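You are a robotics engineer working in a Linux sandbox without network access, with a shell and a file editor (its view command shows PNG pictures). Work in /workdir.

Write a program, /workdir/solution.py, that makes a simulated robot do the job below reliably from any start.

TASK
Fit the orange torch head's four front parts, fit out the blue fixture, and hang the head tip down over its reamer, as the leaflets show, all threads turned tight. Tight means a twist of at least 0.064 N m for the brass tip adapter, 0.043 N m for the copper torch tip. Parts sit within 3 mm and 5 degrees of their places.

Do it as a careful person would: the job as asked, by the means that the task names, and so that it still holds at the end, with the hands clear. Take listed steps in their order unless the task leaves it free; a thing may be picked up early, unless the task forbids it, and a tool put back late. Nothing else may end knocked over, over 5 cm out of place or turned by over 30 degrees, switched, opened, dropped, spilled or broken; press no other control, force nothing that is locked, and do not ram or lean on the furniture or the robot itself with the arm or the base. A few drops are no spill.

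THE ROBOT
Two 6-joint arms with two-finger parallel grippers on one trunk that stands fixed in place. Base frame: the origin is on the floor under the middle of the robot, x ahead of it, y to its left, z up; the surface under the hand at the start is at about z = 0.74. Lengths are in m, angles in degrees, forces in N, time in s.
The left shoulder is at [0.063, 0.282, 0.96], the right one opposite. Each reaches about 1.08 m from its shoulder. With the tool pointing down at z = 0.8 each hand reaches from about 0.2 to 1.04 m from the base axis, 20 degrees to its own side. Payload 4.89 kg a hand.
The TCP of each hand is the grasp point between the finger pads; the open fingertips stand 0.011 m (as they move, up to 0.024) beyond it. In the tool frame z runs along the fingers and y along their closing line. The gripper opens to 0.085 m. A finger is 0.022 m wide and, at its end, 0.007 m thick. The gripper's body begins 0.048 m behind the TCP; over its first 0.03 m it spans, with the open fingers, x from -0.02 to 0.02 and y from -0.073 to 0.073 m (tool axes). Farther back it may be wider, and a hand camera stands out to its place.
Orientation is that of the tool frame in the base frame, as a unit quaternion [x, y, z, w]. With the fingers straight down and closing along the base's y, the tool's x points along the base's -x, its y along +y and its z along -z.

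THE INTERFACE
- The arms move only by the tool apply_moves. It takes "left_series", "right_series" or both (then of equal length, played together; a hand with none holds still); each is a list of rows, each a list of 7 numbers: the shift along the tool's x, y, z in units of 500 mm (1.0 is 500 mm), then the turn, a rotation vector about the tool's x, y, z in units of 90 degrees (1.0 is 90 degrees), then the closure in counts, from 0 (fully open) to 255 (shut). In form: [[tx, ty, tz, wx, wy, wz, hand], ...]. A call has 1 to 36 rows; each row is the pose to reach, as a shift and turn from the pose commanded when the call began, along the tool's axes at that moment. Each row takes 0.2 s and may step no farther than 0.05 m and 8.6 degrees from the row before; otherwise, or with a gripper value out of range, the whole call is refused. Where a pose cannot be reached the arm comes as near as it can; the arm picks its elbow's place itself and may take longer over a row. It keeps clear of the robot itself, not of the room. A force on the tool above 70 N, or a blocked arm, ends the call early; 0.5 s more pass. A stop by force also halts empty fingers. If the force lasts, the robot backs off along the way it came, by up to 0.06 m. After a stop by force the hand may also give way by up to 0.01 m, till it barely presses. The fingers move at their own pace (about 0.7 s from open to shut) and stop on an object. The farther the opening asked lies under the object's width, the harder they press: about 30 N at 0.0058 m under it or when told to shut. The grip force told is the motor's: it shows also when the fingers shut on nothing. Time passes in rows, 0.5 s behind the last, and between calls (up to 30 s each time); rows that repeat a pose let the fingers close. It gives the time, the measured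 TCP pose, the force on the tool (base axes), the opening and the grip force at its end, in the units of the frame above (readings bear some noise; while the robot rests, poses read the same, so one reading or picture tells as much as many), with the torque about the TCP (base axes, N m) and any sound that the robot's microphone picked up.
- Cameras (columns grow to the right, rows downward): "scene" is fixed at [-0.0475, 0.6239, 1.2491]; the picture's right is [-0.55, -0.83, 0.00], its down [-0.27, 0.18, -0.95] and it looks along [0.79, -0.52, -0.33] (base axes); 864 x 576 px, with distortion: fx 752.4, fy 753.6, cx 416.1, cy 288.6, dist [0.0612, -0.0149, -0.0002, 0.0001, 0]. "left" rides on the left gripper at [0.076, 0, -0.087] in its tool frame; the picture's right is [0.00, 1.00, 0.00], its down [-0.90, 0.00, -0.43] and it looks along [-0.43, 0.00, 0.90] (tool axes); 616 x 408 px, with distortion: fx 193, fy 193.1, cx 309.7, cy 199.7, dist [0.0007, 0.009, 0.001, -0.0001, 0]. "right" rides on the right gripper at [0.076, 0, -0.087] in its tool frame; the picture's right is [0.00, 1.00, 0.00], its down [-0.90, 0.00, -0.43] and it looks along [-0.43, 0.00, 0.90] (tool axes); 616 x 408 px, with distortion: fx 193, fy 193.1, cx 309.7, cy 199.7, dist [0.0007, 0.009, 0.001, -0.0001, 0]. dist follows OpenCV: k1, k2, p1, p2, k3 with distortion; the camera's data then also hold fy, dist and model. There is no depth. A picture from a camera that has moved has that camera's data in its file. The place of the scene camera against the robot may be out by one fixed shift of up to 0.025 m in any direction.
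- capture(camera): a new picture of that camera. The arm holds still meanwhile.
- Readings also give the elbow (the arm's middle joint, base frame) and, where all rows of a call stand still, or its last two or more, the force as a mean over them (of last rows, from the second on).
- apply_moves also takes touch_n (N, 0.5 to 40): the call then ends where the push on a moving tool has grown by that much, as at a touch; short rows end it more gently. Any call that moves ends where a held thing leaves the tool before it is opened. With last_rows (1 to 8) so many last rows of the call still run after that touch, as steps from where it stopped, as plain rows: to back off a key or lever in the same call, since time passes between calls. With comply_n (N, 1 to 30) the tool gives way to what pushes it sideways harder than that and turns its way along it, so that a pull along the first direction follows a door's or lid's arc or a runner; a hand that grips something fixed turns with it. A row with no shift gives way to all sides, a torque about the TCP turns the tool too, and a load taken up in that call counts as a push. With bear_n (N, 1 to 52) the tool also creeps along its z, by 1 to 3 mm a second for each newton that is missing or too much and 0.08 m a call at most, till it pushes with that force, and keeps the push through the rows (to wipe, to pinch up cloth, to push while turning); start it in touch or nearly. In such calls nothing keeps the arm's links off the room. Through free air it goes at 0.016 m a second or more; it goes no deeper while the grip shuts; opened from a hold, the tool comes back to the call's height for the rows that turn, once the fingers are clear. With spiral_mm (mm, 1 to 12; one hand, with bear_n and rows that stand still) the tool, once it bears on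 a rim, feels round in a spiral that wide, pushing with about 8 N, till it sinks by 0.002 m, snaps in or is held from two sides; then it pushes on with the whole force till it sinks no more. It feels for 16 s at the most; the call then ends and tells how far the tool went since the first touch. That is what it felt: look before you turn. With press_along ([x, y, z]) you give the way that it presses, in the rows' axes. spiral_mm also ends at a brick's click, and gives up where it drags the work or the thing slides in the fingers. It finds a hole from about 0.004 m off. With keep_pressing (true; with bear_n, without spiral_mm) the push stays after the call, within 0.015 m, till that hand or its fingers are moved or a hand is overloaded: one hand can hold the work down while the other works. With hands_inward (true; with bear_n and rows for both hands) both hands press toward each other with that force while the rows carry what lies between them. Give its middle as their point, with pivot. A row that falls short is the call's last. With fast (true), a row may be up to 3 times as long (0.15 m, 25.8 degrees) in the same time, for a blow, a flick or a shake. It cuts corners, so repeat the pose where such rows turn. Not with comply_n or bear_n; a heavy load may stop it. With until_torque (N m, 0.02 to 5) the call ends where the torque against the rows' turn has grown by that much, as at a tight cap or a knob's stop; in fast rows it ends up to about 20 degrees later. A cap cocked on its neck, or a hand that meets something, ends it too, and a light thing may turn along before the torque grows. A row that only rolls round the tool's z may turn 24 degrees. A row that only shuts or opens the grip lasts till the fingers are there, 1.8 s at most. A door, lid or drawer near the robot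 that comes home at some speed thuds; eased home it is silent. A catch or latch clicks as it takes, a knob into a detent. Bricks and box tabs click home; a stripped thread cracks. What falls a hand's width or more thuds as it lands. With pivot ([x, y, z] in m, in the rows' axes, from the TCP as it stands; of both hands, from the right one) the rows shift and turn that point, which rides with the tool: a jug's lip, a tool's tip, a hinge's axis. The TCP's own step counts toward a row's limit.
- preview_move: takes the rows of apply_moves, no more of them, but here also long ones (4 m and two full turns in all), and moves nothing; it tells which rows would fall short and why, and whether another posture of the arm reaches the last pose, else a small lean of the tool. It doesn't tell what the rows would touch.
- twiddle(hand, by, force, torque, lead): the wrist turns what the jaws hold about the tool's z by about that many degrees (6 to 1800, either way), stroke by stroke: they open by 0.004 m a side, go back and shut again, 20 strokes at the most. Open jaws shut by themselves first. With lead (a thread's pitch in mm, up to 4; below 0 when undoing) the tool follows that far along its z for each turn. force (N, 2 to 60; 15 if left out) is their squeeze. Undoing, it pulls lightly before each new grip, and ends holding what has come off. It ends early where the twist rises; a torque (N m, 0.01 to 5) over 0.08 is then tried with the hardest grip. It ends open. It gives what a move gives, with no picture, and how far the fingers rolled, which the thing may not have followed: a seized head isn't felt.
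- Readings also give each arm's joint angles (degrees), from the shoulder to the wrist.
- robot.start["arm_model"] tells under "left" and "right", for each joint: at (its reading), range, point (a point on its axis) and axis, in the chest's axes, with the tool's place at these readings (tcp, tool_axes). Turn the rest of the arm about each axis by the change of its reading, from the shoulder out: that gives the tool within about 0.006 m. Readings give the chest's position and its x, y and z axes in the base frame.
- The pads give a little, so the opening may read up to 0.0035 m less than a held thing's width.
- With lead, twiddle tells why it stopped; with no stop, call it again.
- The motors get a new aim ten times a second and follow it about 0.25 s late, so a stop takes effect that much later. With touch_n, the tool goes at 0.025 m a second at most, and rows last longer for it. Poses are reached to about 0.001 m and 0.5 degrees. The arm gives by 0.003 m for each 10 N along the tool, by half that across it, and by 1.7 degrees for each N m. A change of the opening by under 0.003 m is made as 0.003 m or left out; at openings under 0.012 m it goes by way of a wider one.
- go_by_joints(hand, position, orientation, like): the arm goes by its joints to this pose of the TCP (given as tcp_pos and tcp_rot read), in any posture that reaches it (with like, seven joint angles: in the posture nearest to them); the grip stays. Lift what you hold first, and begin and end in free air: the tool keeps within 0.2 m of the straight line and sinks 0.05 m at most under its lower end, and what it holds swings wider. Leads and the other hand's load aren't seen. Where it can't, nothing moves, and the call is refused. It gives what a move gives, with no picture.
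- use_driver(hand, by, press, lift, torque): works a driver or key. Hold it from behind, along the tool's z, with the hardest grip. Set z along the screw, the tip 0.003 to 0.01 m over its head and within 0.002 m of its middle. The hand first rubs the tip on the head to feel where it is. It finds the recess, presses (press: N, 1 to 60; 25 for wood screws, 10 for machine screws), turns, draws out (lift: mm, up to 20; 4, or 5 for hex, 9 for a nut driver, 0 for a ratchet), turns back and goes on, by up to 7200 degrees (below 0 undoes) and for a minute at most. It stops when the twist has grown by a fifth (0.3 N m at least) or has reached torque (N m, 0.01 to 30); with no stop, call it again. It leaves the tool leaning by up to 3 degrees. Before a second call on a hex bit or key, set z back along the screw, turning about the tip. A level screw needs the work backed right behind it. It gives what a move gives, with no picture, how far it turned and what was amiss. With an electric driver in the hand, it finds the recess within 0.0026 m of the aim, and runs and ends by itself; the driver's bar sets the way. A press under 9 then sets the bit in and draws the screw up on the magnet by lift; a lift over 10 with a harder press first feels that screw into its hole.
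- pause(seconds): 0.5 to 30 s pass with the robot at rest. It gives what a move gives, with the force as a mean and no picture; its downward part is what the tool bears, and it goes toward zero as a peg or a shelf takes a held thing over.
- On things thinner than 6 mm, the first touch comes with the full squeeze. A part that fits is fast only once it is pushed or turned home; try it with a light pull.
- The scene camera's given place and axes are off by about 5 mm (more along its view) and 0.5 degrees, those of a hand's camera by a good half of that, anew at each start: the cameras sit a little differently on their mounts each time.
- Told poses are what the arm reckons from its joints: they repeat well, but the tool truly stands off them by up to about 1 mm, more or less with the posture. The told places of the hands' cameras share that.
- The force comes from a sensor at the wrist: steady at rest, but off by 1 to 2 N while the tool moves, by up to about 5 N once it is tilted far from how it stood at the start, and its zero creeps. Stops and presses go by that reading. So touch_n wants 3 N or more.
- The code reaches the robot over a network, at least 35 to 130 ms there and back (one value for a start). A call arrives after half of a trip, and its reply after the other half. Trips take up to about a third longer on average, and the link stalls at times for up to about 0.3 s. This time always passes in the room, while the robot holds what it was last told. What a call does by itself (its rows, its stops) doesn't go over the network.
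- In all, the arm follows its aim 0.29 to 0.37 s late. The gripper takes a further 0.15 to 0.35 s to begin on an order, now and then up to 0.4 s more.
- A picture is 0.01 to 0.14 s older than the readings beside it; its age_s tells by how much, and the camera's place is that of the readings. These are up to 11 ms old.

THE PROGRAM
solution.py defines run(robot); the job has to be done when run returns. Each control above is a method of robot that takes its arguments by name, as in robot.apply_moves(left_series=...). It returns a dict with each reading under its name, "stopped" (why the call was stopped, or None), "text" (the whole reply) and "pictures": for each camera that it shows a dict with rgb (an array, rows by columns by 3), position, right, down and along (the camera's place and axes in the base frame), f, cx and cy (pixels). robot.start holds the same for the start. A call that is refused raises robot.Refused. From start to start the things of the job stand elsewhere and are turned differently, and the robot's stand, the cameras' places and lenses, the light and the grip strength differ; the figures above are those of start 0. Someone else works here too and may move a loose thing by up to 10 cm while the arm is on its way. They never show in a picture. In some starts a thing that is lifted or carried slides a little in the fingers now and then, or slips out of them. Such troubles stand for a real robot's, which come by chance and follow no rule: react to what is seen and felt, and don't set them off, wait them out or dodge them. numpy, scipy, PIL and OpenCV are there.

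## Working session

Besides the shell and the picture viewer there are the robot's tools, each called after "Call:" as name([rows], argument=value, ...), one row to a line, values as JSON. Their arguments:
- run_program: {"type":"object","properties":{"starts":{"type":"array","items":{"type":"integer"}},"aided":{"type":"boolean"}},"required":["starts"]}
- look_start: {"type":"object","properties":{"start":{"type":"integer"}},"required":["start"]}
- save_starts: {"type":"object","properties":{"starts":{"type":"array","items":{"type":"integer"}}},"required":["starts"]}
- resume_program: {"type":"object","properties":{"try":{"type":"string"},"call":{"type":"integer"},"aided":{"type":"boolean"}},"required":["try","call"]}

Start 0 reads:
time_s: 0.0
left_tcp_pos: [0.6076, 0.2975, 1.0439]
left_tcp_rot: [0.002, 1.0, -0.001, 0.0]
left_contact_force: [0.0, 0.0, 0.0]
left_torque: [0.0, 0.0, 0.0]
left_width: 0.0852
left_grasp_force: 0.1
left_joint angles: [-1.2, 8.7, 0.0, 95.2, 103.9, 89.9, -1.4]
left_elbow: [0.1249, 0.414, 1.38]
right_tcp_pos: [0.5684, -0.2279, 1.1209]
right_tcp_rot: [0.0, 1.0, 0.0, 0.0]
right_contact_force: [0.0, 0.0, 0.0]
right_torque: [0.0, 0.0, 0.0]
right_width: 0.0852
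right_grasp_force: 0.1
right_joint angles: [6.4, 4.7, 0.0, 88.3, 93.0, 90.0, 6.4]
right_elbow: [0.094, -0.4091, 1.3842]
chest position: [0.0, 0.0001, 0.9601]
chest axes: [[1.0, 0.0, 0.0], [0.0, 1.0, 0.0], [0.0, 0.0, 1.0]]
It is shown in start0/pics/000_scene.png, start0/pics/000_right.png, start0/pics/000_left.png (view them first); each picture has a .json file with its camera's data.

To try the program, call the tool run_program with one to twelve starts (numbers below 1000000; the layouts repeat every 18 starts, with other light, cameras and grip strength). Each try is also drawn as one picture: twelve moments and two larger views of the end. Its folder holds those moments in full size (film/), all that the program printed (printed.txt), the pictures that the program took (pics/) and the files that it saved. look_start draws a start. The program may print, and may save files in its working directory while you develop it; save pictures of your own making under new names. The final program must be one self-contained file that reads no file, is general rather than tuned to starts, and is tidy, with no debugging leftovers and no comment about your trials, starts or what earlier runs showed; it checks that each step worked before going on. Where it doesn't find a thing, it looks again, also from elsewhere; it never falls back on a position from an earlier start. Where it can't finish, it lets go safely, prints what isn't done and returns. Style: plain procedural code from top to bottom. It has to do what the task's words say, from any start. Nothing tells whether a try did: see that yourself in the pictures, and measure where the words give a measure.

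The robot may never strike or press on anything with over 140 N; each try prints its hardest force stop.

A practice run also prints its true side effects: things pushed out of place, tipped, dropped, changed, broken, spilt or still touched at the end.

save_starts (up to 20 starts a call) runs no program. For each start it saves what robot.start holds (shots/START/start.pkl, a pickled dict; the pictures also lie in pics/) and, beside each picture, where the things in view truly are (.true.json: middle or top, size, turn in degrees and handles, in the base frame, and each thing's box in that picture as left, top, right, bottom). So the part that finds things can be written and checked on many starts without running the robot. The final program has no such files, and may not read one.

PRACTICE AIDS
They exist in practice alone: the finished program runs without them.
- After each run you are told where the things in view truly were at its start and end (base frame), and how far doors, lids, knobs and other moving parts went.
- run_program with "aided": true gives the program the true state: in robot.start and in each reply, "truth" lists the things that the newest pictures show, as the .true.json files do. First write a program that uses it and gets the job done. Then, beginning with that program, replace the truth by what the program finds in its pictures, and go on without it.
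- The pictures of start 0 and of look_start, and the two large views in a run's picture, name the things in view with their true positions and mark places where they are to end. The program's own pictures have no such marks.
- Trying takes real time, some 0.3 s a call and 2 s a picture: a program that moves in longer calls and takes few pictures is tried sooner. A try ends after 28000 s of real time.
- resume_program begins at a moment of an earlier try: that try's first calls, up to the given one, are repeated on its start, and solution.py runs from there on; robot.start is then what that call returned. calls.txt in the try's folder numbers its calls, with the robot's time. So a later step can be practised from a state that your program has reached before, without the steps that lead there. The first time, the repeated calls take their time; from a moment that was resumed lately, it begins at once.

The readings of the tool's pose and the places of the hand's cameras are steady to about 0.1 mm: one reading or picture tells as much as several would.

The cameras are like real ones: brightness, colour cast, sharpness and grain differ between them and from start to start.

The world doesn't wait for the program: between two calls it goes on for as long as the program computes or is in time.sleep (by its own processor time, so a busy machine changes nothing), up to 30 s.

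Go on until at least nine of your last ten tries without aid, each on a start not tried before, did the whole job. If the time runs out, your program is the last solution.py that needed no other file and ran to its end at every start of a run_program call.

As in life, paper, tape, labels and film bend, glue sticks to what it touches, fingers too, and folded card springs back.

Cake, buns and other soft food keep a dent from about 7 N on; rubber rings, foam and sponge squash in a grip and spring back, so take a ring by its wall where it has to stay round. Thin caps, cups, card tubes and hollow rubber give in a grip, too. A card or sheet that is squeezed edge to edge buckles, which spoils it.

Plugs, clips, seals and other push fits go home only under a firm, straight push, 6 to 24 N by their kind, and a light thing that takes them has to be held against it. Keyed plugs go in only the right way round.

```bash
cd /workdir; ls -laR . | head -50; cat start0/pics/*.json; nproc; free -g
```

```text
.:
total 16
drwxr-xr-x  4 agent agent 4096 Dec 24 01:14 .
drwxr-xr-x 22 root  root  4096 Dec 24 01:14 ..
drwxr-xr-x  2 agent agent 4096 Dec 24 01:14 pics
drwxr-xr-x  3 agent agent 4096 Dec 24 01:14 start0

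./pics:
total 8
drwxr-xr-x 2 agent agent 4096 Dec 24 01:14 .
drwxr-xr-x 4 agent agent 4096 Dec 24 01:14 ..

./start0:
total 12
drwxr-xr-x 3 agent agent 4096 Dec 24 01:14 .
drwxr-xr-x 4 agent agent 4096 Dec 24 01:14 ..
drwxr-xr-x 2 agent agent 4096 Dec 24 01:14 pics

./start0/pics:
total 1260
drwxr-xr-x 2 agent agent   4096 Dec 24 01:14 .
drwxr-xr-x 3 agent agent   4096 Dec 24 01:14 ..
-rw-r--r-- 1 agent agent    271 Jan  1  1970 000_left.json
-rw-r--r-- 1 agent agent 300609 Jan  1  1970 000_left.png
-rw-r--r-- 1 agent agent    273 Jan  1  1970 000_right.json
-rw-r--r-- 1 agent agent 357418 Jan  1  1970 000_right.png
-rw-r--r-- 1 agent agent    278 Jan  1  1970 000_scene.json
-rw-r--r-- 1 agent agent 603273 Jan  1  1970 000_scene.png
{"position": [0.5313, 0.2977, 1.1301], "right": [0.0026, 1.0, -0.0023], "down": [0.903, -0.0014, 0.4296], "along": [0.4296, -0.0032, -0.903], "f": 193.0, "cx": 309.7, "cy": 199.7, "fy": 193.1, "dist": [0.0007, 0.009, 0.001, -0.0001, 0], "model": "radial", "age_s": 0.024}{"position": [0.4914, -0.2281, 1.2071], "right": [-0.0004, 1.0, -0.0015], "down": [0.9031, 0.0011, 0.4294], "along": [0.4294, -0.0012, -0.9031], "f": 193.0, "cx": 309.7, "cy": 199.7, "fy": 193.1, "dist": [0.0007, 0.009, 0.001, -0.0001, 0], "model": "radial", "age_s": 0.04}{"position": [-0.0475, 0.6239, 1.2491], "right": [-0.5517, -0.834, 0.0], "down": [-0.2727, 0.1804, -0.9451], "along": [0.7882, -0.5214, -0.3269], "f": 752.4, "cx": 416.1, "cy": 288.6, "fy": 753.6, "dist": [0.0612, -0.0149, -0.0002, 0.0001, 0], "model": "radial", "age_s": 0.028}2
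               total        used        free      shared  buff/cache   available
Mem:               3           0           3           0           0           3
Swap:              0           0           0
```

View /workdir/start0/pics/000_scene.png

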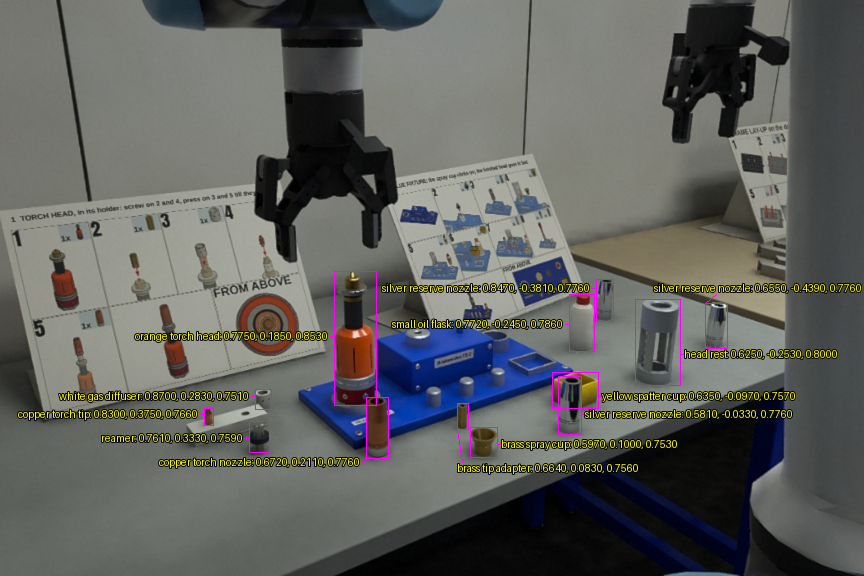

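View /workdir/start0/pics/000_right.png

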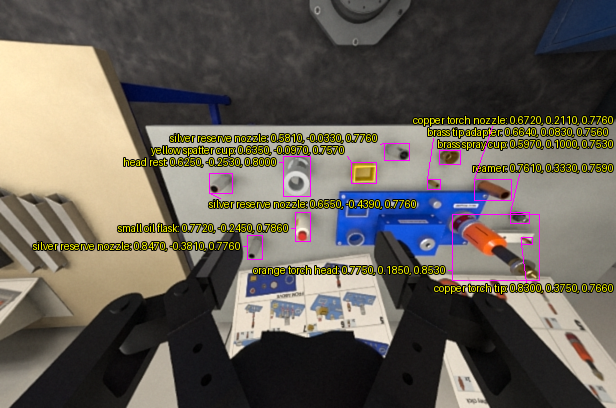

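View /workdir/start0/pics/000_left.png

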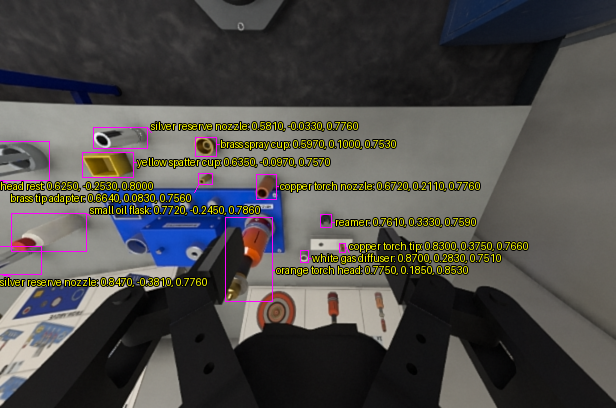

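Call:
save_starts(starts=[0,1,2,3,4,5,6,7])

```text
shots/0: start.pkl, pics/000_scene.true.json, pics/000_right.true.json, pics/000_left.true.json
shots/1: start.pkl, pics/000_scene.true.json, pics/000_right.true.json, pics/000_left.true.json
shots/2: start.pkl, pics/000_scene.true.json, pics/000_right.true.json, pics/000_left.true.json
shots/3: start.pkl, pics/000_scene.true.json, pics/000_right.true.json, pics/000_left.true.json
shots/4: start.pkl, pics/000_scene.true.json, pics/000_right.true.json, pics/000_left.true.json
shots/5: start.pkl, pics/000_scene.true.json, pics/000_right.true.json, pics/000_left.true.json
shots/6: start.pkl, pics/000_scene.true.json, pics/000_right.true.json, pics/000_left.true.json
shots/7: start.pkl, pics/000_scene.true.json, pics/000_right.true.json, pics/000_left.true.json
```

```bash
cd /workdir; ls -la shots/0 shots/0/pics; cat shots/0/pics/000_scene.true.json; echo; python3 -c "
import pickle
d=pickle.load(open('shots/0/start.pkl','rb'))
for k,v in d.items():
    if k!='pictures': print(k,':',v)
for k,v in d['pictures'].items(): print(k,{a:(b if a!='rgb' else b.shape) for a,b in v.items()})
"; python3 -V; pip list 2>/dev/null; which gcc g++ cc
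```

```text
shots/0:
total 2948
drwxr-xr-x  3 agent agent    4096 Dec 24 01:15 .
drwxr-xr-x 10 agent agent    4096 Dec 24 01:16 ..
drwxr-xr-x  2 agent agent    4096 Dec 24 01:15 pics
-rw-r--r--  1 agent agent 3005918 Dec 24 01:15 start.pkl

shots/0/pics:
total 1248
drwxr-xr-x 2 agent agent   4096 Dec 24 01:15 .
drwxr-xr-x 3 agent agent   4096 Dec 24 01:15 ..
-rw-r--r-- 1 agent agent    271 Jan  1  1970 000_left.json
-rw-r--r-- 1 agent agent 289466 Jan  1  1970 000_left.png
-rw-r--r-- 1 agent agent   2292 Jan  1  1970 000_left.true.json
-rw-r--r-- 1 agent agent    273 Jan  1  1970 000_right.json
-rw-r--r-- 1 agent agent 347248 Jan  1  1970 000_right.png
-rw-r--r-- 1 agent agent   2298 Jan  1  1970 000_right.true.json
-rw-r--r-- 1 agent agent    278 Jan  1  1970 000_scene.json
-rw-r--r-- 1 agent agent 602885 Jan  1  1970 000_scene.png
-rw-r--r-- 1 agent agent   2327 Jan  1  1970 000_scene.true.json
{"time_s": 0.0, "things": [{"name": "reamer", "centre": [0.761, 0.333, 0.759], "size": [0.025, 0.025, 0.038], "yaw": -47.0, "tilt": 0, "foot_top_z": [0.74, 0.778], "box": [249, 421, 269, 452]}, {"name": "head rest", "centre": [0.625, -0.253, 0.8], "size": [0.052, 0.052, 0.12], "yaw": 15.0, "tilt": 0, "foot_top_z": [0.74, 0.86], "box": [635, 299, 680, 385]}, {"name": "small oil flask", "centre": [0.772, -0.245, 0.786], "size": [0.038, 0.038, 0.093], "yaw": 35.0, "tilt": 0, "foot_top_z": [0.74, 0.833], "box": [569, 294, 594, 351]}, {"name": "yellow spatter cup", "centre": [0.635, -0.097, 0.757], "size": [0.05, 0.04, 0.034], "yaw": -88.0, "tilt": 0, "foot_top_z": [0.74, 0.774], "box": [552, 372, 598, 408]}, {"name": "silver reserve nozzle", "centre": [0.655, -0.439, 0.776], "size": [0.027, 0.027, 0.072], "yaw": -92.0, "tilt": 0, "foot_top_z": [0.74, 0.812], "box": [705, 303, 727,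 348]}, {"name": "silver reserve nozzle", "centre": [0.581, -0.033, 0.776], "size": [0.027, 0.027, 0.072], "yaw": 162.0, "tilt": 0, "foot_top_z": [0.74, 0.812], "box": [558, 376, 581, 434]}, {"name": "silver reserve nozzle", "centre": [0.847, -0.381, 0.776], "size": [0.027, 0.027, 0.072], "yaw": 159.0, "tilt": 0, "foot_top_z": [0.74, 0.812], "box": [596, 279, 613, 321]}, {"name": "orange torch head", "centre": [0.775, 0.185, 0.853], "size": [0.056, 0.056, 0.194], "yaw": -90.0, "tilt": 0, "foot_top_z": [0.756, 0.95], "box": [334, 271, 376, 405]}, {"name": "brass spray cup", "centre": [0.597, 0.1, 0.753], "size": [0.034, 0.034, 0.026], "yaw": -115.0, "tilt": 0, "foot_top_z": [0.74, 0.766], "box": [470, 427, 497, 457]}, {"name": "brass tip adapter", "centre": [0.664, 0.083, 0.756], "size": [0.012, 0.014, 0.032], "yaw": 158.0, "tilt": 0, "foot_top_z": [0.74, 0.772], "box": [457, 403, 468, 429]}, {"name": "white gas diffuser", "centre": [0.87, 0.283, 0.751], "size": [0.02, 0.02, 0.022], "yaw": 155.0, "tilt": 0, "foot_top_z": [0.74, 0.762], "box": [255, 389, 271, 409]}, {"name": "copper torch tip", "centre": [0.83, 0.375, 0.766], "size": [0.011, 0.01, 0.029], "yaw": -90.0, "tilt": 0, "foot_top_z": [0.752, 0.781], "box": [204, 408, 213, 425]}, {"name": "copper torch nozzle", "centre": [0.672, 0.211, 0.776], "size": [0.027, 0.027, 0.072], "yaw": -141.0, "tilt": 0, "foot_top_z": [0.74, 0.812], "box": [366, 397, 388, 458]}]}
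stopped : None
text : time_s: 0.0
left_tcp_pos: [0.6076, 0.2975, 1.0439]
left_tcp_rot: [0.002, 1.0, -0.001, 0.0]
left_contact_force: [0.0, 0.0, 0.0]
left_torque: [0.0, 0.0, 0.0]
left_width: 0.0852
left_grasp_force: 0.1
left_joint angles: [-1.2, 8.7, 0.0, 95.2, 103.9, 89.9, -1.4]
left_elbow: [0.1249, 0.414, 1.38]
right_tcp_pos: [0.5684, -0.2279, 1.1209]
right_tcp_rot: [0.0, 1.0, 0.0, 0.0]
right_contact_force: [0.0, 0.0, 0.0]
right_torque: [0.0, 0.0, 0.0]
right_width: 0.0852
right_grasp_force: 0.1
right_joint angles: [6.4, 4.7, 0.0, 88.3, 93.0, 90.0, 6.4]
right_elbow: [0.094, -0.4091, 1.3842]
chest position: [0.0, 0.0001, 0.9601]
chest axes: [[1.0, 0.0, 0.0], [0.0, 1.0, 0.0], [0.0, 0.0, 1.0]]
time_s : 0.0
left_tcp_pos : [0.6076, 0.2975, 1.0439]
left_tcp_rot : [0.002, 1.0, -0.001, 0.0]
left_contact_force : [0.0, 0.0, 0.0]
left_torque : [0.0, 0.0, 0.0]
left_width : 0.0852
left_grasp_force : 0.1
left_joint angles : [-1.2, 8.7, 0.0, 95.2, 103.9, 89.9, -1.4]
left_elbow : [0.1249, 0.414, 1.38]
right_tcp_pos : [0.5684, -0.2279, 1.1209]
right_tcp_rot : [0.0, 1.0, 0.0, 0.0]
right_contact_force : [0.0, 0.0, 0.0]
right_torque : [0.0, 0.0, 0.0]
right_width : 0.0852
right_grasp_force : 0.1
right_joint angles : [6.4, 4.7, 0.0, 88.3, 93.0, 90.0, 6.4]
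right_elbow : [0.094, -0.4091, 1.3842]
chest position : [0.0, 0.0001, 0.9601]
chest axes : [[1.0, 0.0, 0.0], [0.0, 1.0, 0.0], [0.0, 0.0, 1.0]]
arm_model : {'left': {'at': [-1.24, 8.72, 0.0, 95.2, 103.92, 89.94, -1.4], 'range': [[-170.0, 170.0], [-95.0, 112.0], [0.0, 0.0], [2.0, 164.0], [-66.0, 273.0], [-170.0, 170.0], [-175.0, 175.0]], 'point': [[0.06, 0.42, 0.0], [0.063, 0.282, 0.0], [0.063, 0.282, 0.0], [0.1246, 0.4144, 0.4201], [0.505, 0.4226, 0.3258], [0.5077, 0.2956, 0.3258], [0.6077, 0.2977, 0.2258]], 'axis': [[0.0, 0.0, -1.0], [-0.0216, 0.9998, 0.0], [0.0, 0.0, 0.0], [-0.0216, 0.9998, 0.0], [0.0216, -0.9998, 0.0], [0.9998, 0.0216, 0.0], [0.0, 0.001, 1.0]], 'slides': [False, False, False, False, False, False, False], 'tcp': [0.6077, 0.2976, 0.0837], 'tool_axes': [[-1.0, 0.0027, 0.0], [0.0027, 1.0, -0.001], [0.0, -0.001, -1.0]]}, 'right': {'at': [6.4, 4.74, 0.0, 88.26, 92.99, 89.99, 6.38], 'range': [[-170.0, 170.0], [-95.0, 112.0], [0.0, 0.0], [2.0, 164.0], [-66.0, 273.0], [-170.0, 170.0], [-175.0, 175.0]], 'point': [[0.06, -0.42, 0.0], [0.0446, -0.2829, 0.0], [0.0446, -0.2829, 0.0], [0.0941, -0.4091, 0.4235], [0.4831, -0.3655, 0.4031], [0.469, -0.2393, 0.4031], [0.5683, -0.2282, 0.303]], 'axis': [[0.0, 0.0, 1.0], [-0.1114, 0.9938, 0.0], [0.0, 0.0, 0.0], [-0.1114, 0.9938, 0.0], [0.1114, -0.9938, 0.0], [-0.9938, -0.1114, 0.0001], [-0.0001, 0.0001, -1.0]], 'slides': [False, False, False, False, False, False, False], 'tcp': [0.5683, -0.2281, 0.161], 'tool_axes': [[-1.0, -0.0002, 0.0001], [-0.0002, 1.0, 0.0001], [-0.0001, 0.0001, -1.0]]}}
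scene {'position': array([-0.0475,  0.6239,  1.2491]), 'right': array([-0.5517, -0.834 ,  0.    ]), 'down': array([-0.2727,  0.1804, -0.9451]), 'along': array([ 0.7882, -0.5214, -0.3269]), 'f': 752.4, 'cx': 416.1, 'cy': 288.6, 'fy': 753.6, 'dist': array([ 0.0612, -0.0149, -0.0002,  0.0001,  0.    ]), 'model': 'radial', 'age_s': 0.028, 'rgb': (576, 864, 3)}
right {'position': array([ 0.4914, -0.2281,  1.2071]), 'right': array([-4.0e-04,  1.0e+00, -1.5e-03]), 'down': array([0.9031, 0.0011, 0.4294]), 'along': array([ 0.4294, -0.0012, -0.9031]), 'f': 193.0, 'cx': 309.7, 'cy': 199.7, 'fy': 193.1, 'dist': array([ 0.0007,  0.009 ,  0.001 , -0.0001,  0.    ]), 'model': 'radial', 'age_s': 0.04, 'rgb': (408, 616, 3)}
left {'position': array([0.5313, 0.2977, 1.1301]), 'right': array([ 0.0026,  1.    , -0.0023]), 'down': array([ 0.903 , -0.0014,  0.4296]), 'along': array([ 0.4296, -0.0032, -0.903 ]), 'f': 193.0, 'cx': 309.7, 'cy': 199.7, 'fy': 193.1, 'dist': array([ 0.0007,  0.009 ,  0.001 , -0.0001,  0.    ]), 'model': 'radial', 'age_s': 0.024, 'rgb': (408, 616, 3)}
Python 3.13.15which: no gcc in (/usr/local/sbin:/usr/local/bin:/usr/sbin:/usr/bin:/sbin:/bin)
which: no g++ in (/usr/local/sbin:/usr/local/bin:/usr/sbin:/usr/bin:/sbin:/bin)
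which: no cc in (/usr/local/sbin:/usr/local/bin:/usr/sbin:/usr/bin:/sbin:/bin)
```

View /workdir/shots/1/pics/000_scene.png

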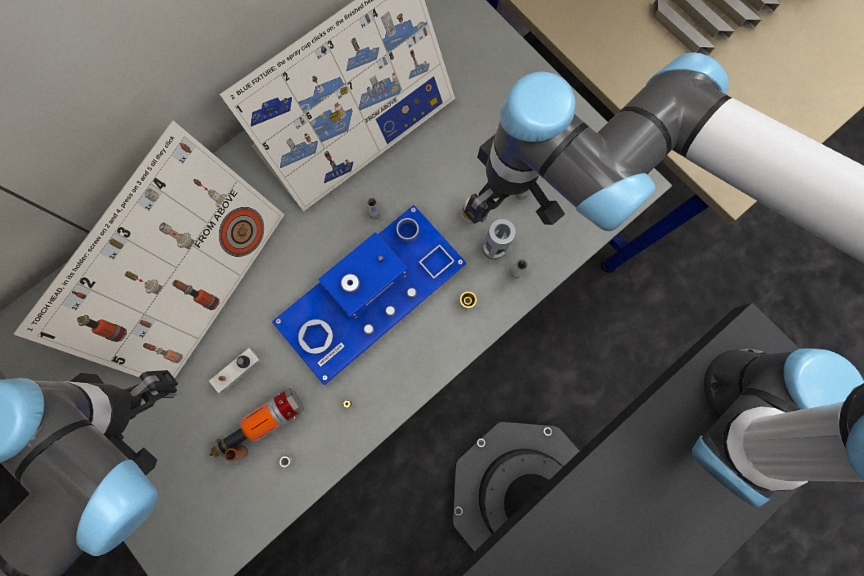

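View /workdir/shots/2/pics/000_scene.png

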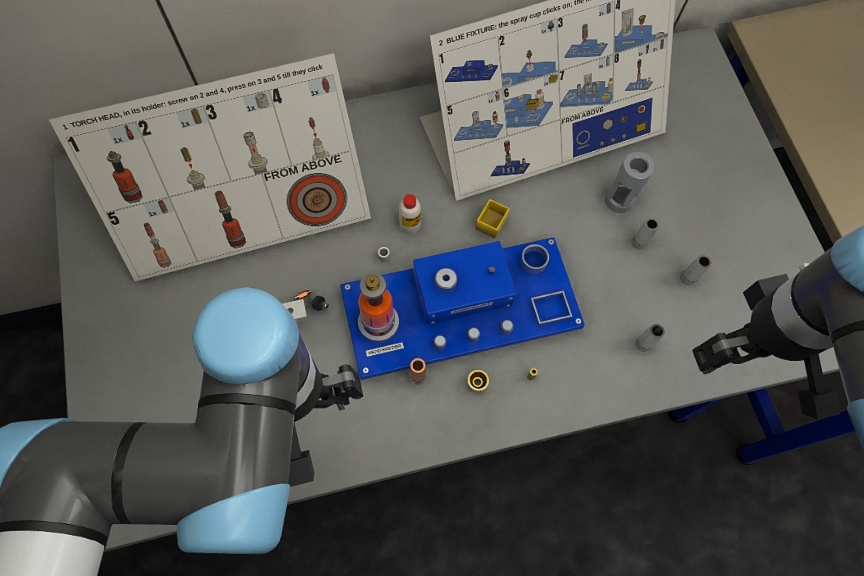

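Call:
save_starts(starts=[8,9,10,11,12,13,14,15,16,17,18,19])

```text
shots/8: start.pkl, pics/000_scene.true.json, pics/000_right.true.json, pics/000_left.true.json
shots/9: start.pkl, pics/000_scene.true.json, pics/000_right.true.json, pics/000_left.true.json
shots/10: start.pkl, pics/000_scene.true.json, pics/000_right.true.json, pics/000_left.true.json
shots/11: start.pkl, pics/000_scene.true.json, pics/000_right.true.json, pics/000_left.true.json
shots/12: start.pkl, pics/000_scene.true.json, pics/000_right.true.json, pics/000_left.true.json
shots/13: start.pkl, pics/000_scene.true.json, pics/000_right.true.json, pics/000_left.true.json
shots/14: start.pkl, pics/000_scene.true.json, pics/000_right.true.json, pics/000_left.true.json
shots/15: start.pkl, pics/000_scene.true.json, pics/000_right.true.json, pics/000_left.true.json
shots/16: start.pkl, pics/000_scene.true.json, pics/000_right.true.json, pics/000_left.true.json
shots/17: start.pkl, pics/000_scene.true.json, pics/000_right.true.json, pics/000_left.true.json
shots/18: start.pkl, pics/000_scene.true.json, pics/000_right.true.json, pics/000_left.true.json
shots/19: start.pkl, pics/000_scene.true.json, pics/000_right.true.json, pics/000_left.true.json
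```

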